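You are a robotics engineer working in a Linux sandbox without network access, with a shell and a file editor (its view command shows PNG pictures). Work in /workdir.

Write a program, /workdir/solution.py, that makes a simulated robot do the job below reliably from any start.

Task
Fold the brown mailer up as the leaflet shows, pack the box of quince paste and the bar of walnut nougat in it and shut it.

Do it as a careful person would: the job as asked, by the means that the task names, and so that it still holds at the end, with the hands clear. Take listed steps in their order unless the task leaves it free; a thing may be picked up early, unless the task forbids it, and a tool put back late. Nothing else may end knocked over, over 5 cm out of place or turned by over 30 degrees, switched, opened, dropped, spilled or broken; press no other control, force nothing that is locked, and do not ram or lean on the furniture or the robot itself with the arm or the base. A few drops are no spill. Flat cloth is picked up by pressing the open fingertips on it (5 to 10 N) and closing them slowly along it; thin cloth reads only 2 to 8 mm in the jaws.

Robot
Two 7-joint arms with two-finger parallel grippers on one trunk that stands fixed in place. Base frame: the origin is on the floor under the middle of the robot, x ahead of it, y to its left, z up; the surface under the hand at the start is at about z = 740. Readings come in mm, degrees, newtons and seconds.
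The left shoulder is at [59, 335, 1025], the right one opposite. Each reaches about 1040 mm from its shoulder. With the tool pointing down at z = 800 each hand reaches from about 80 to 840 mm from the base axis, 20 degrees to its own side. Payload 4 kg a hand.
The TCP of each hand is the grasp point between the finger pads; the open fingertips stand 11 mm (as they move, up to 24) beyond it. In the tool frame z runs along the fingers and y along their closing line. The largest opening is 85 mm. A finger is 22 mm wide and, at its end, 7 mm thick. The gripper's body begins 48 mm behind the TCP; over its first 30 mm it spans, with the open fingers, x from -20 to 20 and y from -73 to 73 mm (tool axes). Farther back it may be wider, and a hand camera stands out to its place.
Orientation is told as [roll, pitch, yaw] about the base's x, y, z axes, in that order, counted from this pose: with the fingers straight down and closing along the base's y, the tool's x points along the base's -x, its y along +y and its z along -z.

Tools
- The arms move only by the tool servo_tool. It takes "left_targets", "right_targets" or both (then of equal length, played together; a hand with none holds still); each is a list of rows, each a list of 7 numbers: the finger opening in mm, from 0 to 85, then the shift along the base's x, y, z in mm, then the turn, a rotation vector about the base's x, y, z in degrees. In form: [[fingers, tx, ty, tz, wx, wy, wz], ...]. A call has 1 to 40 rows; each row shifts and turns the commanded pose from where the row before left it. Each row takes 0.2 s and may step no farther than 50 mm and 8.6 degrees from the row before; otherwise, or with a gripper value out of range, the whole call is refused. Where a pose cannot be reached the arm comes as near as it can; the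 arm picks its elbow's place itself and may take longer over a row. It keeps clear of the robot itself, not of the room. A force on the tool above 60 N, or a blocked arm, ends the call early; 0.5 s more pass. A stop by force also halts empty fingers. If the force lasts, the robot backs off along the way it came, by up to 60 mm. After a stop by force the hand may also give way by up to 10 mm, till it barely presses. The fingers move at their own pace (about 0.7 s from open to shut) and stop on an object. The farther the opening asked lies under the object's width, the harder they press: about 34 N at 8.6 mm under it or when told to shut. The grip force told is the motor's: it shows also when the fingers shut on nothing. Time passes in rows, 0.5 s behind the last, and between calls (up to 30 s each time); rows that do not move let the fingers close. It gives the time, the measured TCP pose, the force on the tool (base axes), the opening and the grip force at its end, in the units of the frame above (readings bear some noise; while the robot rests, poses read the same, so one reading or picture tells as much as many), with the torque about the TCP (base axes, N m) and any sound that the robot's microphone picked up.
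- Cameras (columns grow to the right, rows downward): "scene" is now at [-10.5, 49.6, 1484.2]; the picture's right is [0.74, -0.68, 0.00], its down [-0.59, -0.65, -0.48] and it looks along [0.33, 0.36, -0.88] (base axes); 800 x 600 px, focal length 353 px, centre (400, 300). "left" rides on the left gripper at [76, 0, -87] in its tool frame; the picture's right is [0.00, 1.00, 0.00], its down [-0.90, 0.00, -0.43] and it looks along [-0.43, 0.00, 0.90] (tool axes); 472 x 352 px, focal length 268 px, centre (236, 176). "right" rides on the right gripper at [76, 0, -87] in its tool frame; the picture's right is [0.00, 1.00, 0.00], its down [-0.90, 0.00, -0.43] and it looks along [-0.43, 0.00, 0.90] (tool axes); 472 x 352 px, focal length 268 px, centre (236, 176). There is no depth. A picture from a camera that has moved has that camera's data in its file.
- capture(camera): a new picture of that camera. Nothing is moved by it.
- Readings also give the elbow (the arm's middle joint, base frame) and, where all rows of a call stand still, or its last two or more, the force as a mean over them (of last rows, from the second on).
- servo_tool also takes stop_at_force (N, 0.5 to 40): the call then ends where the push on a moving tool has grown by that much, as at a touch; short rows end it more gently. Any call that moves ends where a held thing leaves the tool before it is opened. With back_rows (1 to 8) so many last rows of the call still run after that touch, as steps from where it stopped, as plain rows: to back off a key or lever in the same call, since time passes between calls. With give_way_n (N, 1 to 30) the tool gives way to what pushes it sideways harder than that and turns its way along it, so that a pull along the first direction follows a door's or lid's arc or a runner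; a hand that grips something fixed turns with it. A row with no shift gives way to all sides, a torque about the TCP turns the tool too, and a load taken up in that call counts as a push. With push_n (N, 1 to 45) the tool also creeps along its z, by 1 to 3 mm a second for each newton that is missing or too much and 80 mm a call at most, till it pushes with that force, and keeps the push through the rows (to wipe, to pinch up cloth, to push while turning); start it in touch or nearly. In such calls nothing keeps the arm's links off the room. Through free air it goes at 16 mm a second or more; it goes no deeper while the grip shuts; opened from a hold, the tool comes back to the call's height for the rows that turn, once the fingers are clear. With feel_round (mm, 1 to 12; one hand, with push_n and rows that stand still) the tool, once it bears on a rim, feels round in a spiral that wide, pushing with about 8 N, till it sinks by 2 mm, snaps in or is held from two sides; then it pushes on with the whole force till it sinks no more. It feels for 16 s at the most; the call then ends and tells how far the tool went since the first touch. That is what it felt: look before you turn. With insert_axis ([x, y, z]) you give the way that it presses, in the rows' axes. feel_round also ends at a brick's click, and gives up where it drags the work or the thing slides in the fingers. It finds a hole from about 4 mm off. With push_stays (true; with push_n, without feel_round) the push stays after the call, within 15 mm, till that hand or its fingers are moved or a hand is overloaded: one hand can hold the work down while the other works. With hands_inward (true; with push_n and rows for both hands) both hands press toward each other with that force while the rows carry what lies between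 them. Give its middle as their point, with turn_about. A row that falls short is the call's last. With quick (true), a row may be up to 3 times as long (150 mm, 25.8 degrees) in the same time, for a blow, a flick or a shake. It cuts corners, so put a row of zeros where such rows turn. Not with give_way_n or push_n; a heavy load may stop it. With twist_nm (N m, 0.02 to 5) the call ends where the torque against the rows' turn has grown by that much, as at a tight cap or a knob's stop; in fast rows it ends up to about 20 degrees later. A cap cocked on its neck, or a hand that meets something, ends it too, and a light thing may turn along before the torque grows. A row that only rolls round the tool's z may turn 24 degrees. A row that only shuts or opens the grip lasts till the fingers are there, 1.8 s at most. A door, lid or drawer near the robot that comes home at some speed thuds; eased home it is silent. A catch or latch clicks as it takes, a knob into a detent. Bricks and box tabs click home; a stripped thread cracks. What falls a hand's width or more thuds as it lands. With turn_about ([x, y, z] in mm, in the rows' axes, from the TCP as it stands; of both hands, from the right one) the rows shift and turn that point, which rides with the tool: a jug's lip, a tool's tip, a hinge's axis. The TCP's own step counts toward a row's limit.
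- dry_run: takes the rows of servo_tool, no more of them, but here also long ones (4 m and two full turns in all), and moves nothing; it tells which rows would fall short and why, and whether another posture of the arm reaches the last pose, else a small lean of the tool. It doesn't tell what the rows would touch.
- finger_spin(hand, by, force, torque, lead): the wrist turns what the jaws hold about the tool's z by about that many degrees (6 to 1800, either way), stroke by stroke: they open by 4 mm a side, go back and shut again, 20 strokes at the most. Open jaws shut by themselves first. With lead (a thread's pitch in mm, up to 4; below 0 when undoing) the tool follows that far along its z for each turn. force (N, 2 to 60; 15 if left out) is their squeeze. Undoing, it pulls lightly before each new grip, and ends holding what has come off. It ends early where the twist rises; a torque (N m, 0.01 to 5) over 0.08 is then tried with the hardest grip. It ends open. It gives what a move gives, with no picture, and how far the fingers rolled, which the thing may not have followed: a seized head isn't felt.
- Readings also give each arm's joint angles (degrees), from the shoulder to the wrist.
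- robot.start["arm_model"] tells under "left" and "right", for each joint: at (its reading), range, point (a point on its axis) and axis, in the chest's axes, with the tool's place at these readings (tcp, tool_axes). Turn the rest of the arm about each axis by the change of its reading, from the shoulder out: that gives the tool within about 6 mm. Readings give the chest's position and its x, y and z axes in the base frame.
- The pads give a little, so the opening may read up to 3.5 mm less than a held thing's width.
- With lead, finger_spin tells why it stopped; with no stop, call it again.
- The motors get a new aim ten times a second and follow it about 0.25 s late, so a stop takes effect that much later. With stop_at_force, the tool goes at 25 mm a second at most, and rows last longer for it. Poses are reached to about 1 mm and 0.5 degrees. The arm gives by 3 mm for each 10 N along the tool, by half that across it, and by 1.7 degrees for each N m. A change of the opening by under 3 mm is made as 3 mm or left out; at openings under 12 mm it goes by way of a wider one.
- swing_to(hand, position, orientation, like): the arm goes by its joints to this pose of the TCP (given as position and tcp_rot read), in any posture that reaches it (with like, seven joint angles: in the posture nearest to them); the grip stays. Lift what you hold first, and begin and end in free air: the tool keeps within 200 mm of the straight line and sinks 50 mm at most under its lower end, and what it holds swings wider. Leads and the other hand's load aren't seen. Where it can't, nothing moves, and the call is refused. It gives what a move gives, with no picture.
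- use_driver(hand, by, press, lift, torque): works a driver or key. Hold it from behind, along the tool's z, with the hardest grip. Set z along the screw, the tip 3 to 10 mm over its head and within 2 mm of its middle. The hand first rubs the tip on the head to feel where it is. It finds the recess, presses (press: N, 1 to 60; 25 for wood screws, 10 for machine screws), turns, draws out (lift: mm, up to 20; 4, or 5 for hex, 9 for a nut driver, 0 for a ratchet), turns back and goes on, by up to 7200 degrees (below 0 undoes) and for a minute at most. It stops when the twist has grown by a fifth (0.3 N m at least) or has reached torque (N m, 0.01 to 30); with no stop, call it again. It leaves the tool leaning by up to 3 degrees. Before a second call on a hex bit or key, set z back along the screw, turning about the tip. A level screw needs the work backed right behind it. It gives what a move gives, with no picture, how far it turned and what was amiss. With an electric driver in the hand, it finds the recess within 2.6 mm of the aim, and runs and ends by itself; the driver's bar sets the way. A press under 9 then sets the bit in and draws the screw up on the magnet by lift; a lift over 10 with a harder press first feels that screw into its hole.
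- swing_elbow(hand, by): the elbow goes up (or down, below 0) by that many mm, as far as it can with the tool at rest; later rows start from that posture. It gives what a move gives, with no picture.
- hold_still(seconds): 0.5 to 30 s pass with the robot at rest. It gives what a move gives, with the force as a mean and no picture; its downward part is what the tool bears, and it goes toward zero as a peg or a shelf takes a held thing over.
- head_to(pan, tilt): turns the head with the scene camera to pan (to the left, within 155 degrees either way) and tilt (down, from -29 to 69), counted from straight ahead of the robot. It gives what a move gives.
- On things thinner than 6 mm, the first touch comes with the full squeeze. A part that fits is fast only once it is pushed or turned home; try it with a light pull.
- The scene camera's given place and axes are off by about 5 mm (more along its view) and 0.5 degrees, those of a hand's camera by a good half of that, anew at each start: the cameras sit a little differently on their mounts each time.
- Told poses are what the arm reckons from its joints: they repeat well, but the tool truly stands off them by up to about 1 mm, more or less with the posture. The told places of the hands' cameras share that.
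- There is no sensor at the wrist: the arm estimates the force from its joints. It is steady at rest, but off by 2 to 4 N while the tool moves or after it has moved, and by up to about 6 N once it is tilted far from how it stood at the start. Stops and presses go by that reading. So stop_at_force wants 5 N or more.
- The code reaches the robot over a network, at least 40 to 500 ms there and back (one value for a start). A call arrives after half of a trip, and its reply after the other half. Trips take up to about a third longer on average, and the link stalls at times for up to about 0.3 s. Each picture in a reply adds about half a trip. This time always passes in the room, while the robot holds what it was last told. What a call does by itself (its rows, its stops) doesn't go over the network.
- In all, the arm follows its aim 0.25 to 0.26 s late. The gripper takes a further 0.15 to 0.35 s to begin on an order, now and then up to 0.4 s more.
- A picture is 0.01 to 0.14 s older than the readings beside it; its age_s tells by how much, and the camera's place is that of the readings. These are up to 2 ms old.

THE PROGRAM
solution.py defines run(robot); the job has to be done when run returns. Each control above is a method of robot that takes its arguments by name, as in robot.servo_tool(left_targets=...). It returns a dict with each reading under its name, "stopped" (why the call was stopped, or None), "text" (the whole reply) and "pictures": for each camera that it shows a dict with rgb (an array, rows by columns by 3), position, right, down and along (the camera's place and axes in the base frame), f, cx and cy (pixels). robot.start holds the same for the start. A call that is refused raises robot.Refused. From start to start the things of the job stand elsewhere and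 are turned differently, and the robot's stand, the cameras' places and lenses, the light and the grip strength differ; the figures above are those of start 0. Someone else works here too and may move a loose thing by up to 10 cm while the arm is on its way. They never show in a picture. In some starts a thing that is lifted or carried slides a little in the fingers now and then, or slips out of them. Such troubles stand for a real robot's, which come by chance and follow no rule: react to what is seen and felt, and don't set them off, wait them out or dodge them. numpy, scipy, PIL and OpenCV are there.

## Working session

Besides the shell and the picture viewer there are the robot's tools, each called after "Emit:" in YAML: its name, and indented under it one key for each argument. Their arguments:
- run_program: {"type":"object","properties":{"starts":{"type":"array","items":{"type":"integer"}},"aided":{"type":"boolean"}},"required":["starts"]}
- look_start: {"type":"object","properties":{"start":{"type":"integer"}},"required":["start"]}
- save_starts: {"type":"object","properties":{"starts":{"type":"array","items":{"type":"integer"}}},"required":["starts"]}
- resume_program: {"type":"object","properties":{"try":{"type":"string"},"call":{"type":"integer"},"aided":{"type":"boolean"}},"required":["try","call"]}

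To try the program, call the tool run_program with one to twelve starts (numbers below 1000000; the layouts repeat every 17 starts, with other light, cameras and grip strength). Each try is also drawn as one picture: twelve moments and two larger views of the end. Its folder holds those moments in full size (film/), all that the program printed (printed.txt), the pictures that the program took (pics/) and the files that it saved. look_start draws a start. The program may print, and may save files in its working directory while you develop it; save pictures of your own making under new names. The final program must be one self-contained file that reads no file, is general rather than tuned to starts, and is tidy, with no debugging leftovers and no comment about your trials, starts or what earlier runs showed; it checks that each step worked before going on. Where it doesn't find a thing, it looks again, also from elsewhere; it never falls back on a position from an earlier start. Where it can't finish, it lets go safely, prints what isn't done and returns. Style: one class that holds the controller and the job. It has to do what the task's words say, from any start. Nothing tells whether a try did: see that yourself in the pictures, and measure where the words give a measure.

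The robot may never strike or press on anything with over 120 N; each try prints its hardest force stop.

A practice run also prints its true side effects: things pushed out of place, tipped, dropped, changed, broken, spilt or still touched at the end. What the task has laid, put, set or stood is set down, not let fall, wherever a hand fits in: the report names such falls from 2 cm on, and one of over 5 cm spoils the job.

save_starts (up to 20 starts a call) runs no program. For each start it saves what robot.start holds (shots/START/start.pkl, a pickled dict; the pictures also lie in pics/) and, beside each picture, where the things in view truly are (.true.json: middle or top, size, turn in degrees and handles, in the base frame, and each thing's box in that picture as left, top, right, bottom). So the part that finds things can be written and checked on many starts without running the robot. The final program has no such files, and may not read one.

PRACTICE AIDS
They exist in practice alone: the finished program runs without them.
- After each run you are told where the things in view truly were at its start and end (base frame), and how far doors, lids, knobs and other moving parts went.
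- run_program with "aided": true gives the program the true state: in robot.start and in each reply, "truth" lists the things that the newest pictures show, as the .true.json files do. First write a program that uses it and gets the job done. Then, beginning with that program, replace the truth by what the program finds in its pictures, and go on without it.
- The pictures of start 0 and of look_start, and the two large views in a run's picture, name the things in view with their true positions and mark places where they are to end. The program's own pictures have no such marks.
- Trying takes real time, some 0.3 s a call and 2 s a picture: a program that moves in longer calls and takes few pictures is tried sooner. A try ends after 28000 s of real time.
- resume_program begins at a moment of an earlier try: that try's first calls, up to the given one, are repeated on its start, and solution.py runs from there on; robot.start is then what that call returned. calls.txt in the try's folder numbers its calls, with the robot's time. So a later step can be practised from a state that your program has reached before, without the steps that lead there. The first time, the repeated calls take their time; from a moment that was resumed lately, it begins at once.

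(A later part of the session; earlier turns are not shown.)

```bash
cd /workdir && cat src/p1.py src/p3.py
```

```text
class MailerJob:
    """The controller of both arms, their cameras, and the job."""

    def __init__(self, robot):
        self.robot = robot
        self.reading = robot.start
        self.arm_model = robot.start.get('arm_model')
        self.clicked = False
        self.carrying = False
        self.aim = {hand: pose((0, 0, 0), 0, gap=85) for hand in SIGN}
        for hand in SIGN:
            self.sync(hand)
        self.camera_error = np.zeros(6)
        self.place = np.zeros(3)
        self.bends = dict.fromkeys(FLAPS, 0.0)
        self.things = {}
        self.tray_home = None

    # ------------------------------------------------------------------ arms

    def call(self, control, **arguments):
        reply = getattr(self.robot, control)(**arguments)
        self.reading = {**self.reading, **reply}
        self.clicked |= any(line.startswith('heard') and 'click' in line
                            for line in reply['text'].splitlines())
        return reply

    def gap(self, hand):
        return self.reading[hand + '_finger_gap']

    def force(self, hand):
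        return vec(*self.reading[hand + '_force'])

    def measured(self, hand):
        """Where the hand is, in the terms of the pose that it was last sent to."""
        q = self.aim[hand].copy()
        rotation = Rotation.from_euler('xyz', self.reading[hand + '_tcp_rot'],
                                       degrees=True).as_matrix()
        q[4:6], yaw = lean_and_yaw(rotation)
        q[YAW] += wrap(yaw - q[YAW])
        q[:3] = self.reading[hand + '_position'] + rotation @ DOWN @ tip_in_tool(q)
        return q

    def sync(self, hand):
        self.aim[hand] = self.measured(hand)

    def rows(self, hand, poses, mm, degrees, jaw):
        """Servo rows through the poses. With jaw, the opening changes along the way."""
        rows, start = [], self.aim[hand]
        for end in poses:
            frames = [tool_frame(q) for q in np.linspace(start, end, 5)]
            count = abs(end[GRIP] - start[GRIP]) / jaw if jaw else 1
            for (p0, axes0), (p1, axes1) in zip(frames, frames[1:]):
                angle = np.degrees(Rotation.from_matrix(axes1 @ axes0.T).magnitude())
                count = max(count, 1, 4 * np.linalg.norm(p1 - p0) / mm, 4 * angle / degrees)
            steps = np.linspace(start, end, int(np.ceil(count - 1e-6)) + 1)
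            for q0, q1 in zip(steps, steps[1:]):
                (p0, axes0), (p1, axes1) = tool_frame(q0), tool_frame(q1)
                spin = Rotation.from_matrix(axes1 @ axes0.T).as_rotvec(degrees=True)
                opening = np.clip((q1 if jaw else end)[GRIP], 0, 85)
                rows.append(vec(opening, *(p1 - p0), *spin).tolist())
            start = end
        return rows

    def move(self, hand, *poses, mm=42, degrees=8, jaw=0, **options):
        """Moves a hand through the poses. With stop_at_force, tells whether it was free to."""
        rows = self.rows(hand, poses, mm, degrees, jaw)
        for first in range(0, len(rows), 40):
            reply = self.call('servo_tool', **{hand + '_targets': rows[first:first + 40]},
                              **options)
            if reply['stopped']:
                break
        self.aim[hand] = poses[-1].copy()
        if reply['stopped'] or 'out of reach' in reply['text'] or 'push_n' in options:
            self.sync(hand)
        if not reply['stopped']:
            if np.linalg.norm(self.aim[hand][:3] - poses[-1][:3]) > 25:
                raise RuntimeError(f'the {hand} hand did not end at {poses[-1][:3].round()}')
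            return True
        self.sync(OTHER[hand])
        if 'left the tool' in reply['stopped'] and not self.carrying:
            nearest = np.argmin([np.linalg.norm(q[:3] - self.aim[hand][:3]) for q in poses])
            return self.move(hand, *poses[nearest:], mm=mm, degrees=degrees, jaw=jaw, **options)
        if 'stop_at_force' not in options:
            raise RuntimeError(reply['stopped'])
        return False

    def set_jaws(self, hand, gap, grip=None):
        q = jaws(self.aim[hand], gap, grip)
        self.move(hand, q, q, q)

    def press(self, hand, force):
        """Presses along the tool, and keeps the push until this hand moves again."""
        self.move(hand, *[self.aim[hand]] * 5, push_n=force, push_stays=True)

    def rise(self, hand, height):
        """Straight up, to at least this height over the table or as far as the arm reaches."""
        self.sync(hand)
        q = self.aim[hand]
        self.move(hand, raised(q, max(0, min(TABLE + height - q[2], self.headroom(hand, q)))))
        self.sync(hand)

    def shoulder(self, hand):
        return self.arm_points(hand, self.reading[hand + '_joint angles'])[0][1]

    def headroom(self, hand, q):
        """How much higher than this pose the arm reaches; below 0 if it does not reach it."""
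        position, axes = tool_frame(q)
        wrist = position - WRIST_TO_TCP * axes[:, 2] - self.shoulder(hand)
        spare = ARM_REACH ** 2 - wrist[:2] @ wrist[:2]
        return np.sqrt(spare) - wrist[2] if spare > 0 else -1

    def travel(self, hand, q, clear=CLEAR, elbow=None):
        """Goes to a pose: first up, then across at a height that clears things, then down.

        For a wide turn, or to set the elbow, the arm goes across by its joints.
        """
        self.sync(hand)
        now = self.aim[hand]
        top = max(now[2], q[2], TABLE + clear)
        up, over = (raised(end, np.clip(self.headroom(hand, end), 0, top - end[2]))
                    for end in (now, q))
        if elbow is None and abs(q[YAW] - now[YAW]) < 60:
            self.move(hand, up, over, q)
            return
        if up[2] > now[2] + 10:
            self.move(hand, up)
        self.swing(hand, over, ELBOW[hand] if elbow is None else elbow)
        self.move(hand, over, q)

    def park_right(self):
        """Takes the right hand out to its own side."""
        if self.aim[RIGHT][1] > RIGHT_PARK[1] + 10:
            self.rise(RIGHT, 130)
            self.move(RIGHT, self.aim[RIGHT] - np.eye(10)[1] * 150)
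            self.travel(RIGHT, RIGHT_PARK, 0)

    def withdraw(self):
        """Lets go of what the hands hold, and lifts them clear."""
        if self.carrying:
            self.set_down()
        for hand in SIGN:
            self.sync(hand)
            if self.aim[hand][2] < TABLE + CLEAR - 20:
                self.move(hand, raised(self.aim[hand], 3))
                if 1 < self.gap(hand) < 20:
                    self.set_jaws(hand, 26)
                self.rise(hand, CLEAR if hand == LEFT else 130)
        self.park_right()

    def arm_points(self, hand, joints):
        """Points on the joints' axes and the TCP, and the tool's axes, in the base frame."""
        model = self.arm_model[hand]
        rotation, shift, points = np.eye(3), np.zeros(3), []
        for angle, at, point, axis in zip(joints, model['at'], model['point'], model['axis']):
            points.append(rotation @ point + shift)
            step = turn(*vec(*axis) * (angle - at))
            rotation, shift = rotation @ step, shift + rotation @ (point - step @ point)
        points.append(rotation @ model['tcp'] + shift)
        chest = np.transpose(self.reading['chest axes'])
        return (points @ chest.T + self.reading['chest position'],
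                chest @ rotation @ np.transpose(model['tool_axes']))

    def posture(self, hand, q, elbow):
        """Joint angles for a pose, with the elbow swivelled outward by the given angle."""
        position, axes = tool_frame(q)

        def miss(joints):
            points, tool = self.arm_points(hand, joints)
            reach, upper_arm = points[5] - points[1], points[3] - points[1]
            out = np.cross((0, 0, 1), reach)
            top = np.cross(reach, out) / np.linalg.norm(reach)
            swivel = SIGN[hand] * bearing((upper_arm @ top, upper_arm @ out))
            twist = Rotation.from_matrix(tool @ axes.T).as_rotvec(degrees=True)
            return np.r_[points[7] - position, 5 * twist, (swivel - elbow) / 2]

        seeds = [vec(*ELBOW_OUT[hand][:6], roll) for roll in range(-180, 180, 45)]
        seed = min(seeds, key=lambda joints: abs(miss(joints)[3:6]).sum())
        bounds = (-170, 0, -170, 2, -170, 0, -360), (170, 126, 170, 145, 170, 117, 360)
        return wrap(least_squares(miss, seed, bounds=bounds).x)

    def swing(self, hand, q, elbow):
        """Goes to a pose in free air by the joints, if the robot finds a way for that."""
        position, axes = tool_frame(q)
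        orientation = Rotation.from_matrix(axes @ DOWN).as_euler('xyz', degrees=True)
        with suppress(self.robot.Refused):
            self.call('swing_to', hand=hand, position=position.tolist(),
                      orientation=orientation.tolist(), like=self.posture(hand, q, elbow).tolist())
            self.aim[hand] = jaws(q, self.aim[hand][GAP])
            self.sync(hand)

    def at(self, point, yaw, lean=(0, 0), gap=0, offset=(0, 0), grip=None, place=None):
        """A pose given in the mailer's frame, or in that of another place."""
        place = self.place if place is None else place
        lean = turn(0, 0, place[2])[:2, :2] @ lean
        return pose(on_table(place, point), yaw + place[2], lean, gap, offset, grip)

    def tilted(self, point, yaw, tilt, side, gap=0, offset=(0, 0), grip=None):
        """Like at(), with the wrist leant by side toward +Y and then by tilt toward -X."""
        lean, twist = lean_and_yaw(turn(0, -tilt, 0) @ turn(-side, 0, 0))
        return self.at(point, yaw + twist, lean, gap, offset, grip)

    # ------------------------------------------------------------------ making room

    def until(self, done, action, check, what, tries=3):
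        """Repeats an action, and a look at what came of it, until it has worked."""
        for _ in range(tries):
            if done():
                return
            try:
                action()
            except (RuntimeError, self.robot.Refused) as hitch:
                print(f'A try to {what} broke off: {hitch}')
                self.withdraw()
            check()
        if not done():
            raise RuntimeError(f'could not {what}')

    def choose_work_spots(self):
        """Places that both hands reach: one for the flat blank, one for the half-made box.

        Tells whether the tray is in their way.
        """
        def bodies(place):
            finger_room = on_table(place, prism(rectangle(280, 332, -62, 42), 0, 0))
            return mailer_panels(place, self.bends) + [finger_room]

        def cost(place):
            hit = (plan_mask(bodies(place)) * blocked).sum()
            return 3 * hit + abs(place[1] - 245) + 3 * abs(place[0] - x - 10)

        blocked = self.blocked & grown(self.on_top, -12)
        x = max(self.front_edge + 143, 345)
        y = max(self.right_edge + 255, 221)
        self.blank_spot = min((vec(x + dx, y + dy, 0) for dx in (0, 5, 10)
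                               for dy in range(0, 121, 8)), key=cost)
        self.box_spot = vec(495, max(self.right_edge + 245, 240), 0)
        room = plan_mask(bodies(self.blank_spot) + bodies(self.box_spot)) > 0
        return (grown(room, 20) * plan_mask([block(TRAY, self.things[TRAY])])).any()

    def locate(self, name):
        """Finds the tray or a sweet from above; where it is gone, from farther off as well."""
        expected = self.things.get(name, self.things[TRAY])
        for height in (CLEAR, 380, None):
            if height is None:
                self.travel(LEFT, LEFT_PARK)
                expected = self.find_thing(self.view('scene'), name)
                if expected is None:
                    break
            place = self.find_thing(self.look(expected, -180, height or CLEAR), name)
            if place is not None:
                self.things[name] = place
                return
        raise RuntimeError(f'the {name} was not found')

    def slide_tray(self, goal, by_its_end=False):
        """Slides the tray over the table by its rim, until it is seen to be at the goal."""
        def tray():
            x, y, heading = self.things[TRAY]
            return vec(x, y, goal[2] + wrap(heading - goal[2], 180))

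        def slide():
            start = tray()
            if by_its_end:
                spot, yaw = (-119, -47), -270
            elif abs(start[2] + goal[2]) < 180:
                spot, yaw = (-60, 69), -180
            else:
                spot, yaw = (60, -69), -360

            def rim(place, gap, grip=None):
                return self.at((*spot, 5.5), yaw, gap=gap, grip=grip, place=place)

            self.travel(LEFT, raised(rim(start, 26), 25))
            if not self.move(LEFT, rim(start, 26), mm=4, stop_at_force=10):
                raise RuntimeError('a finger landed on the tray')
            self.move(LEFT, *[rim(start, 4, 0)] * 3)
            if self.gap(LEFT) < 1:
                raise RuntimeError('the jaws missed its rim')
            corner = goal
            if abs(start[0] - goal[0]) > 150:
                corner = min(start[0], goal[0]), *(goal if goal[0] > start[0] else start)[1:]
            self.move(LEFT, rim(corner, 4, 0), rim(goal, 4, 0), mm=15, degrees=4)
            self.things[TRAY] = goal.copy()
            self.set_jaws(LEFT, 26)

        self.locate(TRAY)
        if self.tray_home is None:
            self.tray_home = tray()
        self.until(lambda: (abs(tray() - goal) < (10, 10, 4)).all(), slide,
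                   lambda: self.locate(TRAY), 'slide the tray', 4)

    def drag_blank(self, goal):
        """Drags the flat blank to the goal with two fingertips pressed on it."""
        def miss():
            self.place[2] = wrap(self.place[2])
            return goal - self.place

        def drag():
            step = np.clip(miss(), (-120, -220, -35), (120, 220, 35))
            if step[0] < -30:
                step[1:] *= (0.3, 0)  # away from what stands behind it, before it turns
            stroke = 1.25 * step + np.clip(step, (-3, -3, -3), (3, 3, 3))  # the fingertips slip
            yaw = wrap(self.place[2] + 230 - 90, 180) - 230 - self.place[2]
            start = self.at((65, 0, -2), yaw, gap=85)
            self.travel(LEFT, raised(start, 15))
            self.move(LEFT, start, mm=5)
            self.move(LEFT, self.at((65, 0, -2), yaw, gap=85, place=self.place + stroke),
                      mm=12, degrees=3)
            self.place = self.place + step

        self.until(lambda: (abs(miss()) < (5, 9, 3.5)).all(), drag, self.check_blank,
                   'drag the blank', 10)

    def blank_view(self, yaw, height=340):
        return self.look(on_table(self.place, (60, 0, 0)), yaw, height)

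    def check_blank(self):
        view = self.blank_view(-90)
        place = self.find_blank(view)
        if place is None:
            self.survey()
            view = self.blank_view(-90)
        else:
            self.place = place
        self.fit_mailer([view])
        self.note('blank', None)

    def calibrate(self):
        """Views of the blank from three sides tell how the left camera sits on its mount."""
        views = [self.blank_view(yaw, height)
                 for yaw, height in ((-90, 340), (-180, 280), (-270, 340))]
        self.fit_mailer(views, calibrate=True)
        self.note('calibrated', self.camera_error)

    def make_room(self):
        self.survey()
        seen_from_afar = self.place.copy()
        self.check_blank()
        shift = (self.place - seen_from_afar)[:2]
        if np.linalg.norm(shift) < 20:
            self.blocked = np.roll(self.blocked, np.round(shift / PLAN_STEP).astype(int), (1, 0))
        self.find_table_edges()
        tray_in_the_way = self.choose_work_spots()
        self.note('spots', (self.front_edge, self.right_edge, *self.blank_spot))
        if tray_in_the_way:
            side = min(self.right_edge + 80, self.blank_spot[1] - 190)
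            self.slide_tray(vec(self.blank_spot[0] + 362, side, 0))
        self.drag_blank(self.blank_spot)
        self.calibrate()
```

```bash
cd /workdir && cat src/p5.py src/p6.py src/dbg.py
```

```text
    # ------------------------------------------------------------------ packing

    def in_mailer_frame(self, points):
        return (points - on_table(self.place, (0, 0, 0))) @ turn(0, 0, self.place[2])

    def is_packed(self, name):
        """Whether a sweet lies in the box, clear of where the flaps of the lid will go."""
        x, y, _ = self.in_mailer_frame(block(name, self.things[name])).T
        return x.min() > -49 and x.max() < 60 and abs(y).max() < 80

    def take(self, name):
        """Hovers over a sweet until it is seen to lie still, and grips it."""
        width, opening, yaw, shift = GRASP[name]

        def grasp(grip):
            x, y, heading = self.things[name]
            return self.at((0, 0, 9.5), yaw, gap=width, offset=(shift, 0), grip=grip,
                           place=(x, y, wrap(heading, 180)))

        for clear in (CLEAR, 0, 0, 0):
            hover = raised(grasp(85), 95)
            self.travel(LEFT, hover, clear)
            place = self.find_thing(self.view(LEFT), name)
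            if place is None:
                raise RuntimeError('it is no longer there')
            self.things[name] = place
            if np.linalg.norm((grasp(85) - hover)[:2]) < 12:
                break
        self.note(name, None)
        self.move(LEFT, raised(grasp(opening), 70))
        self.move(LEFT, grasp(opening), mm=5, stop_at_force=8)
        if self.aim[LEFT][2] > TABLE + 14:
            raise RuntimeError('a finger landed on something')
        for squeeze in np.arange(0.9, 6, 0.3):  # a firm grip would dent it
            self.set_jaws(LEFT, width, width - squeeze)
            self.note('squeeze', (squeeze, self.gap(LEFT), self.reading['left_gripper_force']))
            if self.reading['left_gripper_force'] > 1.4:
                break
            self.set_jaws(LEFT, width, width + 5)
        else:
            raise RuntimeError('it is not between the jaws')
        self.carrying = True
        self.carry(name, raised(self.aim[LEFT], 30))

    def carry(self, name, *poses):
        """Moves with a sweet, and keeps track of where it would lie if it slipped out."""
        try:
            self.move(LEFT, *poses, mm=20, degrees=6)
        finally:
            self.things[name][:2] = self.aim[LEFT][:2]
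        if self.reading['left_gripper_force'] < 0.5:
            raise RuntimeError('it is no longer in the jaws')

    def set_down(self):
        """Lowers what the left hand carries until it bears on something, and lets go."""
        self.move(LEFT, raised(self.aim[LEFT], TABLE + 2 - self.aim[LEFT][2]), mm=2,
                  stop_at_force=6)
        self.carrying = False
        self.set_jaws(LEFT, self.aim[LEFT][GAP], min(self.aim[LEFT][GAP] + 9, 85))
        self.move(LEFT, raised(self.aim[LEFT], 90), mm=15)

    def put_in(self, name):
        (width, _, _, shift), ((x, y), yaw, lean) = GRASP[name], BERTH[name]

        def held(*point, lean=(0, 0)):
            return self.at(point, yaw, lean, width, (shift, 0), self.aim[LEFT][GRIP])

        self.take(name)
        if self.in_mailer_frame(self.aim[LEFT][:3])[1] < -150:
            self.carry(name, held(-20, -175, 40), held(-20, -170, 92))
        else:
            self.carry(name, raised(self.aim[LEFT], 55))
        self.carry(name, held(-10, y, 92, lean=np.minimum(lean, 0)),
                   held(x, y, 85, lean=np.minimum(lean, 0)), held(x, y, 35, lean=lean))
        self.set_down()

    def check_sweets(self):
        """Looks into the box, and seeks elsewhere what is not seen there."""
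        view = self.check_mailer({}, ['lid'], (0, 0))
        for name in (QUINCE, NOUGAT):
            place = self.find_thing(view, name)
            if place is not None:
                self.things[name] = place
            if place is None or not self.is_packed(name):
                self.locate(name)
            self.note(name, None)

    def pack(self):
        x, y, _ = self.things[TRAY]
        if np.linalg.norm((x + 60, y) - self.shoulder(LEFT)[:2]) > 640:
            side = np.clip(y, self.place[1] - 260, self.place[1] - 190)
            self.slide_tray(vec(440, side, 0), by_its_end=True)
        for name in (QUINCE, NOUGAT):
            self.locate(name)
        for name in (QUINCE, NOUGAT) * 4:  # by turns, as one may lie in the way of the other
            with suppress(RuntimeError):
                self.until(lambda: self.is_packed(name), lambda: self.put_in(name),
                           self.check_sweets, f'pack the {name}', 1)
        for name in (QUINCE, NOUGAT):
            if not self.is_packed(name):
                raise RuntimeError(f'could not pack the {name}')

    # ------------------------------------------------------------------ shutting

    def roll_wing(self, hand):
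        """Takes a wing of the lid in the jaws and rolls it inward."""
        side = SIGN[hand]

        def holding(angle, gap=CARD, grip=0, back=0, lean=20):
            out = vec(-unit(angle)[1], side * unit(angle)[0])
            point = (LID_HINGE[0] + back, side * 82) + 33 * out
            return self.at((*point, 131), YAW_ACROSS[hand] + side * angle, lean * out, gap,
                           grip=grip)

        self.travel(hand, raised(holding(0, 70, 70, 18), 110), 0)
        self.move(hand, holding(0, 70, 70, 18), mm=25)
        self.move(hand, holding(0, 8, 8), holding(0), holding(0), mm=4, jaw=10)
        if self.gap(hand) < 1.2:
            raise RuntimeError('the wing is not in the jaws')
        self.move(hand, *map(holding, range(15, 91, 15)), holding(117), holding(132, lean=16),
                  mm=8, degrees=6)
        self.move(hand, *map(holding, (110, 90, 72)), mm=12)
        released = holding(72, 40, 40, 8)
        self.move(hand, released, released, raised(released, 120), mm=25)

    def pinch_wing(self, hand):
        """Pinches a half-folded wing flat against the lid, so that it springs back to square."""
        side = SIGN[hand]

        def around(angle, behind, out=0, higher=0, grip=None):
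            across, depth = chain((34, 1.5), (angle, -90))
            gap = depth + 1.5 + behind
            x, z = on_lid(-10, 66, 90, depth)
            return self.tilted((x, side * (82 + across + out), z + higher), YAW_ACROSS[hand], -10,
                               side * 70, gap, (0, side * gap / 2), grip)

        self.travel(hand, around(66, 12, 70, 70), 0)
        self.move(hand, around(66, 12, 20))
        self.move(hand, around(66, 12), around(85, 12), around(102, 10), around(120, 6),
                  around(140, 2), around(155, 0), mm=4, jaw=4)
        self.move(hand, *[around(172, 0, grip=0)] * 3, mm=4, jaw=4)
        self.move(hand, around(150, 4), around(120, 10), around(95, 12), around(80, 12),
                  mm=8, jaw=6)
        self.move(hand, around(80, 12, 70, 50), mm=15)

    def fold_wing(self, hand):
        self.travel(LEFT, self.at((-20, 200, CLEAR), -270))
        self.hold_wall(OTHER[hand], -36, 12)
        if self.bends[f'{hand} lid wing'] < 40:
            self.roll_wing(hand)
        self.pinch_wing(hand)
        self.let_go_of_wall(OTHER[hand])

    def check_wing(self, hand):
        self.park_right()
        self.check_mailer({f'{hand} lid wing': (0, 20, 45, 66, 80, 94)}, ['lid', 'tuck flap'],
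                          (20, 0), -90 if hand == LEFT else -270, 290)

    def fold_tuck_flap(self):
        def holding(angle, gap=CARD, grip=0, down=24, shift=(0, 0, 0)):
            x, z = on_lid(-angle / 7, LID_LENGTH, angle, down, 1.5)
            return self.tilted(vec(x, -15, z) + shift, -90, angle * 6 / 7, -35, gap, (0, gap / 2),
                               grip)

        self.hold_wall(LEFT, -36, 12)
        self.travel(RIGHT, holding(0, 70, 70, shift=(50, -100, 60)), 0)
        self.move(RIGHT, holding(0, 70, 70, shift=(50, -40, 50)),
                  holding(0, 70, 70, shift=(50, 0, 0)), mm=25)
        self.move(RIGHT, holding(0, 8, 8), holding(0), holding(0), mm=5, jaw=10)
        if self.gap(RIGHT) < 1.2:
            raise RuntimeError('the flap is not in the jaws')
        self.move(RIGHT, *map(holding, (*range(10, 101, 10), 80, 70, 60, 50)), mm=12, degrees=6)
        self.move(RIGHT, *[holding(50, 30, 30, shift=(8, 0, 10))] * 2,
                  holding(50, 30, 30, 90, (8, -50, 10)), mm=12)
        self.let_go_of_wall(LEFT)

    def check_tuck_flap(self):
        self.park_right()
        self.check_mailer({'tuck flap': (-8, 10, 30, 50)}, ['lid'], (60, 0), -270, 300)

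    def shut_lid(self):
        """A finger on the tuck flap steers it behind the front wall; then the lid is pressed."""
        def on_rim(z, out=0):
            return self.at((-5, -91.5 - out, z), -90, (0, -76), 0, (-11, 0))

        def on_flap(lid, flap, tilt, gap, out=0, higher=0):
            x, z = on_lid(lid, LID_LENGTH, flap, 34, 1.5 + out)
            finger = 7 if lid + flap - tilt < 90 else 0
            return self.tilted((x, 0, z + higher), -270, tilt, 15, gap, (0, gap / 2 + finger))

        def on_top(x, z, tilt):
            return self.tilted((x, 0, z), -270, tilt, 15, 60, (0, -30))

        self.travel(RIGHT, on_rim(130, 70), 0)
        self.move(RIGHT, on_rim(80, 10), on_rim(76), mm=25)
        self.move(RIGHT, on_rim(56), mm=3, stop_at_force=25)
        self.travel(LEFT, on_flap(-8, 45, 0, 60, 10, 60))
        self.move(LEFT, on_flap(-8, 45, 0, 60, 10), mm=25)
        way = [on_flap(*stage) for stage in (
            (-5, 54, 0, 60), (15, 63, 0, 60), (28, 73, 0, 60), (38, 85, 5, 60), (46, 102, 10, 55),
            (50, 118, 15, 50), (58, 119, 18, 48), (64, 115, 20, 48), (70, 108, 22, 48))]
        way += [on_top(-8, 93, 22), on_top(-12, 84, 18), on_top(-12, 74, 12)]
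        for q in way:
            if not self.move(LEFT, q, mm=5, jaw=4, degrees=4, stop_at_force=15):
                raise RuntimeError('a flap caught on a wall')
        self.move(LEFT, on_top(-12, 63, 10), mm=3, stop_at_force=15)
        self.rise(LEFT, 170)

    def check_lid(self):
        self.park_right()
        self.check_mailer({'lid': (-10, 15, 30, 45, 60, 75, 91), 'tuck flap': (51, 70, 89)}, [],
                          (0, 0), -180, 280)

    def shut(self):
        bends = self.bends
        for hand in (LEFT, RIGHT):
            self.until(lambda: bends[f'{hand} lid wing'] > 82, lambda: self.fold_wing(hand),
                       lambda: self.check_wing(hand), f'fold the {hand} wing')
        self.until(lambda: bends['tuck flap'] > 35, self.fold_tuck_flap, self.check_tuck_flap,
                   'fold the tuck flap')
        self.until(lambda: bends['lid'] > 80 and bends['tuck flap'] > 75, self.shut_lid,
                   self.check_lid, 'shut the lid')

    # ------------------------------------------------------------------ the whole job

    def push_box_to(self, y):
        """Pushes the shut box to the left, with both fingers flat on its right wall."""
        def beside(shift):
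            return self.at((0, shift - 104, 25), -270, gap=85)

        way = y - self.place[1]
        self.travel(LEFT, raised(beside(-20), 90), 170)
        if not self.move(LEFT, beside(-20), mm=5, stop_at_force=8):
            raise RuntimeError('a finger landed on something')
        self.move(LEFT, beside(0), mm=5)
        self.move(LEFT, beside(way), mm=15)
        self.move(LEFT, beside(way - 20), raised(beside(way - 20), 90))
        self.place[:2] += way * unit(self.place[2] + 90)

    def tidy_up(self):
        """Puts the tray back where it stood, with the box out of its way."""
        if self.tray_home is not None:
            clear = block(TRAY, self.tray_home)[:, 1].max() + 160
            self.until(lambda: self.place[1] > clear - 15, lambda: self.push_box_to(clear),
                       self.check_lid, 'push the box aside')
            self.slide_tray(self.tray_home)

    def work(self):
        stages = [('make room for the blank', self.make_room),
                  ('fold up the walls', self.fold_walls),
                  ('pack the sweets', self.pack),
                  ('shut the mailer', self.shut),
                  ('put the tray back', self.tidy_up)]
        try:
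            while stages:
                stages[0][1]()
                del stages[0]
            print('The mailer is folded up, packed and shut.')
        except (RuntimeError, self.robot.Refused) as failure:
            print(f'Giving up: {failure}. Not done: {", ".join(what for what, _ in stages)}.')
        with suppress(RuntimeError, self.robot.Refused):
            self.withdraw()


def run(robot):
    MailerJob(robot).work()


# ---- practice only
import pickle, time, sys, copy, zlib, base64
STATE=None; QUIET=False
SHORT={'back wall':'B','front wall':'F','right back ear':'rbe','left back ear':'lbe','right front ear':'rfe','left front ear':'lfe','right outer wall':'rO','left outer wall':'lO','right wall top':'rT','left wall top':'lT','right inner wall':'rI','left inner wall':'lI','lid':'L','right lid wing':'rW','left lid wing':'lW','tuck flap':'T'}
def ff(v,d=0): return '('+','.join(f'{x:.{d}f}' for x in v)+')'
class Dbg(MailerJob):
    def __init__(s,robot):
        s.T={}; s.n=0; s.state={}; s.out=open('moves.txt','w',1); s.log=[]; s.seen=[]; s.absorb(robot.start); super().__init__(robot)
    def absorb(s,r):
        s.seen=[t['name'] for t in r.get('truth') or []]
        for t in r.get('truth') or []: s.T[t['name']]=t
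    def call(s,control,**kw):
        r=super().call(control,**kw); s.n+=1; s.absorb(r)
        if control=='capture':
            s.log.append(dict(n=s.n,cam=kw['camera'],pic=r['pictures'][kw['camera']],T=dict(s.T),seen=s.seen,place=s.place.copy(),bends=dict(s.bends),err=s.camera_error.copy()))
        return r
    def move(s,hand,*a,**k):
        ok=None
        try:
            ok=super().move(hand,*a,**k); return ok
        finally:
            f=sys._getframe(1)
            while f.f_code.co_name in('move','press','rise','travel','set_jaws','push','carry'): f=f.f_back
            t=s.reading['text']; rr=''.join(l[:160] for l in t.split('\n') if 'reach' in l); x=('' if ok and not rr else ' !!'+str(s.reading['stopped'])[:90]+rr)+''.join(' '+l[:60] for l in t.split('\n') if l.startswith('heard'))
            s.show(f'{f.f_code.co_name}:{f.f_lineno}',hand,x,quiet=not rr and (ok or 'stop_at_force' in k))
    def swing(s,hand,*a):
        n=s.n; super().swing(hand,*a); s.show('swing' if s.n>n else 'SWING REFUSED',hand,ff(s.reading[hand+'_joint angles']),quiet=s.n>n)
    def note(s,tag,v):
        if tag=='check': s.show(tag,'',' SEEN '+' '.join(f'{SHORT[k]}{s.bends[k]:.0f}' for k in v),short=v,quiet=QUIET)
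        elif tag in (QUINCE,NOUGAT) and v is None:
            if tag in s.T:
                t=s.true(tag); d=s.things[tag]-t; d[2]=wrap(d[2],180); x=f"[{s.n}] {tag[7:]} err{ff(d,1)} at{ff(s.in_mailer_frame(vec(*s.T[tag]['centre'])))} tilt{s.T[tag].get('tilt')}"; print(x); s.out.write(x+'\n')
        elif v is None or np.ndim(v): s.show(tag,'','' if v is None else ff(v,1),quiet=tag in('edge','blank','squeeze'))
    def mark(s,what):
        s.state[s.n]={k:copy.deepcopy(v) for k,v in vars(s).items() if k not in('robot','log','state','out')}; s.state[s.n]['reading']={k:v for k,v in s.reading.items() if k!='pictures'}; x=f'[{s.n}] ---- {what}'; s.out.write(x+'\n')
    def until(s,done,action,check,what,*a):
        n=[0]
        def act():
            n[0]+=1; s.mark(what)
            if n[0]>1 and 'drag' not in what: print(f'[{s.n}] RETRY',what)
            action()
        super().until(done,act,check,what,*a)
    def true(s,name='brown mailer'):
        m=s.T[name]; return vec(*m['centre'][:2],wrap(m['yaw']+90*(name=='brown mailer')))
    def show(s,tag,h='',extra='',quiet=False,short=None):
        t=f'[{s.n}] {tag}'
        for h in ([h] if h in SIGN else SIGN if h else []):
            M=turn(0,0,s.place[2]).T
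            t+=f" {h[0]}{ff(M@(s.measured(h)[:3]-on_table(s.place,(0,0,0))),1)} F{ff(M@s.force(h))} g{s.gap(h)}/{s.reading[h+'_gripper_force']:.1f}"
        if 'brown mailer' in s.T:
            t+=f" | d{ff(s.true()-s.place,1 if 'check' in tag or 'calib' in tag else 0)} "+' '.join(f"{v}{s.T['brown mailer '+k]['now']:.0f}" for k,v in SHORT.items() if 'brown mailer '+k in s.seen and (k in short if short is not None else abs(s.T['brown mailer '+k]['now'])>2.4 and abs(s.T['brown mailer '+k]['now']-s.bends[k])>2.4))
        t+=extra; s.out.write(t+'\n')
        if not quiet: print(t)
def run(robot):
    c=Dbg(robot)
    if STATE:
        vars(c).update(pickle.loads(zlib.decompress(base64.b64decode(STATE)))); c.absorb(robot.start)
    try: job(c); c.mark('end')
    except RuntimeError as e: c.mark('gave up'); print('GAVE UP',e)
    finally: pickle.dump(c.log,open('log.pkl','wb')); pickle.dump(c.state,open('state.pkl','wb'))
```

```bash
cd /workdir && cat src/p2.py
```

```text
    # ------------------------------------------------------------------ cameras

    def view(self, camera):
        """A new picture, with its colours as (red, yellow, light) against the table's."""
        view = dict(self.call('capture', camera=camera)['pictures'][camera], camera=camera)
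        red, green, blue = np.log(smooth(view['rgb'], 0.8) + 2).transpose(2, 0, 1)
        colour = np.array([red - green, green - blue, green])
        wood = (colour[0] > 0.15) & (colour[0] < 0.45) & (colour[1] < 0.75)
        if wood.mean() < 0.01:
            raise RuntimeError(f'the {camera} camera shows no table')
        wood &= green > np.percentile(green[wood], 90) - 0.35
        tint = colour[1] - 2 * colour[0]
        wood &= tint < np.percentile(tint[wood], 50)
        view['colour'] = colour - np.median(colour[:, wood], axis=1)[:, None, None]
        return view

    def pixels(self, view, points, error=None):
        """Where points show in a view. error is how the left camera sits off its mount."""
        local = (points - view['position']) @ np.transpose([view[axis] for axis in
                                                            ('right', 'down', 'along')])
        if view['camera'] == LEFT:
            error = self.camera_error if error is None else error
            local = (local - error[:3]) @ turn(*error[3:])
        spread = view['f'] * local[..., :2] / np.maximum(local[..., 2:], 1)
        return spread + (view['cx'] - 0.5, view['cy'] - 0.5)

    def silhouette(self, view, bodies, error=None):
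        return painted(view['rgb'].shape[:2], [self.pixels(view, body, error) for body in bodies])

    def on_plan(self, view, image, height=0):
        """An image of a view, laid onto the plan at a height over the table."""
        grid = self.pixels(view, np.dstack([PLAN, np.full(PLAN.shape[:2], TABLE + height)]))
        return cv2.remap(image.astype(np.float32), grid.astype(np.float32), None, cv2.INTER_LINEAR)

    @staticmethod
    def tint(view):
        """How card-like each pixel is, whatever its shade, and where table or card show."""
        red, yellow, light = view['colour']
        wood = (abs(red) < 0.11) & (yellow > -0.14) & (yellow < 0.35) & (light > -0.65)
        return yellow - 2 * red, grown(grown(grown(wood, 1), -1), -2)

    def card_clue(self, view, bodies):
        """1 for card and 0 for table around the expected bodies, and where that is known."""
        tint, known = self.tint(view)
        expected = smooth(self.silhouette(view, bodies), 1.2)
        known &= smooth(expected, 16) > 0.002
        if known.sum() < 500:
            return tint, known * 0
        rows, columns = np.indices(tint.shape) / 300
        terms = np.dstack([expected, rows ** 0, rows, columns, rows ** 2, rows * columns,
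                           columns ** 2])
        used = known
        for _ in range(3):
            factors = np.linalg.lstsq(terms[used], tint[used], rcond=None)[0]
            used = known & (abs(smooth((tint - terms @ factors) * known, 2)) < CARD_TINT / 2)
        contrast = np.clip(factors[0], 0.7 * CARD_TINT, 1.5 * CARD_TINT)
        return np.clip((tint - terms[..., 1:] @ factors[1:]) / contrast, -0.5, 1.5), known

    @staticmethod
    def thing_clue(view, name):
        """1 where the tray or a sweet shows and 0 beside it, and where that is known."""
        red, yellow, light = view['colour']
        white = (red + yellow < -0.18) & (light > -0.45)
        orange = (red > 0.16) & (yellow + light / 2 > 0.1) & (light > -1.2)
        robot = grown((red < -0.07) & (light < -1.2), 2)
        if name == TRAY:
            known = ~grown((red < -0.11) | orange, 1) & ~robot
            return np.clip((-0.25 - light) / 0.45, 0, 1), known
        robot = grown(grown(robot, -4), 12)
        white &= ~robot
        if name == QUINCE:
            return np.maximum(orange, 0.7 * white), ~robot & (orange | ~grown(white, 2))
        return grown(grown(white, 4), -4) * 1.0, ~robot

    def fit(self, views, clue, model, start, spread, step):
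        """The values for which the model's silhouettes agree best with the views.

        model gives bodies and a camera error for the values. spread is how far from start
        they are expected, step a change that moves an edge by about a pixel.
        """
        values, start = vec(*start), vec(*start)
        for blur in (6, 3, 1.5):
            clues = [clue(view, model(values)[0]) for view in views]

            def miss(v):
                bodies, error = model(v)
                parts = [smooth(known * (self.silhouette(view, bodies, error) - evidence), blur)
                         for view, (evidence, known) in zip(views, clues)]
                return np.concatenate([part[::2, ::2].ravel() * blur ** 0.5 for part in parts]
                                      + [(v - start) / spread])

            for _ in range(4):
                now = miss(values)
                slopes = np.transpose([miss(values + d) - miss(values - d) for d in np.diag(step)])
                change = 2 * np.linalg.solve(slopes.T @ slopes, slopes.T @ now)
                values = values - np.clip(change, -3 * blur, 3 * blur) * step
                if abs(change).max() < 0.1 * blur:
                    break
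        return values

    @staticmethod
    def search(evidence, bodies_at, headings):
        """The place on the plan where a shape stands out most from its surroundings."""
        best = (-np.inf, None)
        middle = PLAN[PLAN.shape[0] // 2, PLAN.shape[1] // 2]
        for heading in headings:
            shape = plan_mask(bodies_at((*middle, heading)))
            ring = grown(shape > 0.5, 5) & (shape < 0.1)
            score = cv2.filter2D(evidence, -1, shape / shape.sum() - ring / np.float32(ring.sum()),
                                 borderType=cv2.BORDER_CONSTANT)
            spot = np.unravel_index(score.argmax(), score.shape)
            if score[spot] > best[0]:
                best = score[spot], vec(*PLAN[spot], heading)
        return best

    def find_blank(self, view):
        """The place of the flat blank in a view of the whole table, or None."""
        tint, known = self.tint(view)
        evidence = self.on_plan(view, np.clip(tint / CARD_TINT, -0.5, 1.5) * known)
        score, place = self.search(evidence, lambda place: mailer_panels(place, self.bends),
                                   range(-180, 180, 6))
        self.note('blank', score)
        return place if score > 0.4 else None

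    def find_thing(self, view, name):
        """The place of the tray, or of a sweet near the tray or the mailer, or None."""
        evidence, known = self.thing_clue(view, name)
        if name == TRAY:
            floor, seen = 0, self.on_plan(view, known * (2 * evidence - 1), SIZE[name][2])
        else:
            distance = np.minimum(*[np.linalg.norm(PLAN - place[:2], axis=2)
                                    for place in (self.place, self.things[TRAY])])
            floor, seen = TRAY_FLOOR, self.on_plan(view, evidence, TRAY_FLOOR + SIZE[name][2])
            seen = np.where(self.on_top & (distance < 260), seen, 0.5)
        score, place = self.search(seen, lambda place: [block(name, place)], range(0, 180, 10))
        self.note(name, score)
        if score < {TRAY: 0.9, QUINCE: 0.5, NOUGAT: 0.65}[name]:
            return None
        return self.fit([view], lambda *_: (evidence, known),
                        lambda place: ([block(name, place, floor)], None),
                        place, (20, 20, 15), (0.8, 0.8, 1))

    def fit_mailer(self, views, hinges=(), calibrate=False):
        """Updates the mailer's place and the named hinges, or the left camera's error."""
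        def model(values):
            bends = {**self.bends, **dict(zip(hinges, values[3:]))}
            return mailer_panels(values[:3], bends), values[3:] if calibrate else None

        if calibrate:
            rest = self.camera_error, [3] * 3 + [0.35] * 3, [1] * 3 + [0.2] * 3
        else:
            rest = [self.bends[name] for name in hinges], [2] * len(hinges), [1.5] * len(hinges)
        values = self.fit(views, self.card_clue, model, np.r_[self.place, rest[0]],
                          np.r_[30, 30, 10, rest[1]], np.r_[1, 1, 0.4, rest[2]])
        self.place = values[:3]
        self.bends.update(zip(hinges, values[3:]))
        if calibrate:
            self.camera_error = values[3:]

    def look(self, point, yaw, height):
        """A view of a point on the table, with the left fingertips this high over it."""
        point = vec(*point[:2], TABLE)
        offset = vec(*unit(yaw) * (50 - 0.25 * height), height)
        for angle in range(0, 45, 3):
            lean = angle * unit(bearing(self.shoulder(LEFT) - point))
            q = pose(point + turn(-lean[1], lean[0], 0) @ offset, yaw, lean, 85)
            if self.headroom(LEFT, q) > 0:
                break
        self.travel(LEFT, q)
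        return self.view(LEFT)

    def check_mailer(self, choices, loose=(), point=(20, 0), yaw=-270, height=280):
        """Looks at the mailer, and measures its place and the angles of some hinges.

        choices gives, for hinges that were worked on, angles that they may have been left at.
        The loose ones are known to within a few degrees.
        """
        view = self.look(on_table(self.place, (*point, 0)), yaw + self.place[2], height)
        tint, known = self.tint(view)
        evidence = np.clip(tint / CARD_TINT, -0.5, 1.5)

        def mismatch(angles):
            bodies = mailer_panels(self.place, {**self.bends, **dict(zip(choices, angles))})
            return (known * self.silhouette(view, bodies) * (0.5 - evidence)).sum()

        self.bends.update(zip(choices, min(product(*choices.values()), key=mismatch)))
        self.fit_mailer([view], [*choices, *loose])
        self.note('check', [*choices, *loose])
        return view

    def survey(self):
        """Finds the blank, the tray and what stands on the table, with the arms aside."""
        self.travel(RIGHT, RIGHT_PARK, elbow=ELBOW[RIGHT])
        self.travel(LEFT, LEFT_PARK, elbow=ELBOW[LEFT])
        for pan, tilt in ((22, 55), (45, 50), (-5, 50), (22, 35)):
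            self.call('head_to', pan=pan, tilt=tilt)
            view = self.view('scene')
            blank, tray = self.find_blank(view), self.find_thing(view, TRAY)
            if blank is not None and tray is not None:
                break
        else:
            raise RuntimeError('the blank and the tray were not both found')
        self.place, self.things[TRAY] = blank, tray
        self.fit_mailer([view])
        known = grown(plan_mask(mailer_panels(self.place, self.bends) + [block(TRAY, tray)]) > 0, 3)
        standing = (smooth(self.on_plan(view, view['colour'][0]), 1) < -0.14) & ~known
        self.blocked = grown(grown(standing, 8), -8)

    def find_table_edges(self):
        """Looks how near the table's front and right edges come to where the hands work."""
        view = self.look(WORK_AREA, -90, 340)
        red, yellow, light = view['colour']
        floor = self.on_plan(view, smooth(red + yellow + light / 5, 1) < -0.09)
        x, y = PLAN[0, :, 0], PLAN[:, 0, 1]
        ahead = floor[abs(y - WORK_AREA[1] - 80) < 100].mean(0) > 0.75
        beside = floor[:, abs(x - WORK_AREA[0]) < 80].mean(1) > 0.75
        self.front_edge = x[ahead & (x < WORK_AREA[0])].max(initial=x[0]) + PLAN_STEP / 2
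        self.right_edge = y[beside & (y < WORK_AREA[1])].max(initial=y[0]) + PLAN_STEP / 2
        self.on_top = (PLAN > (self.front_edge, self.right_edge)).all(2)

    def note(self, *a): pass
```

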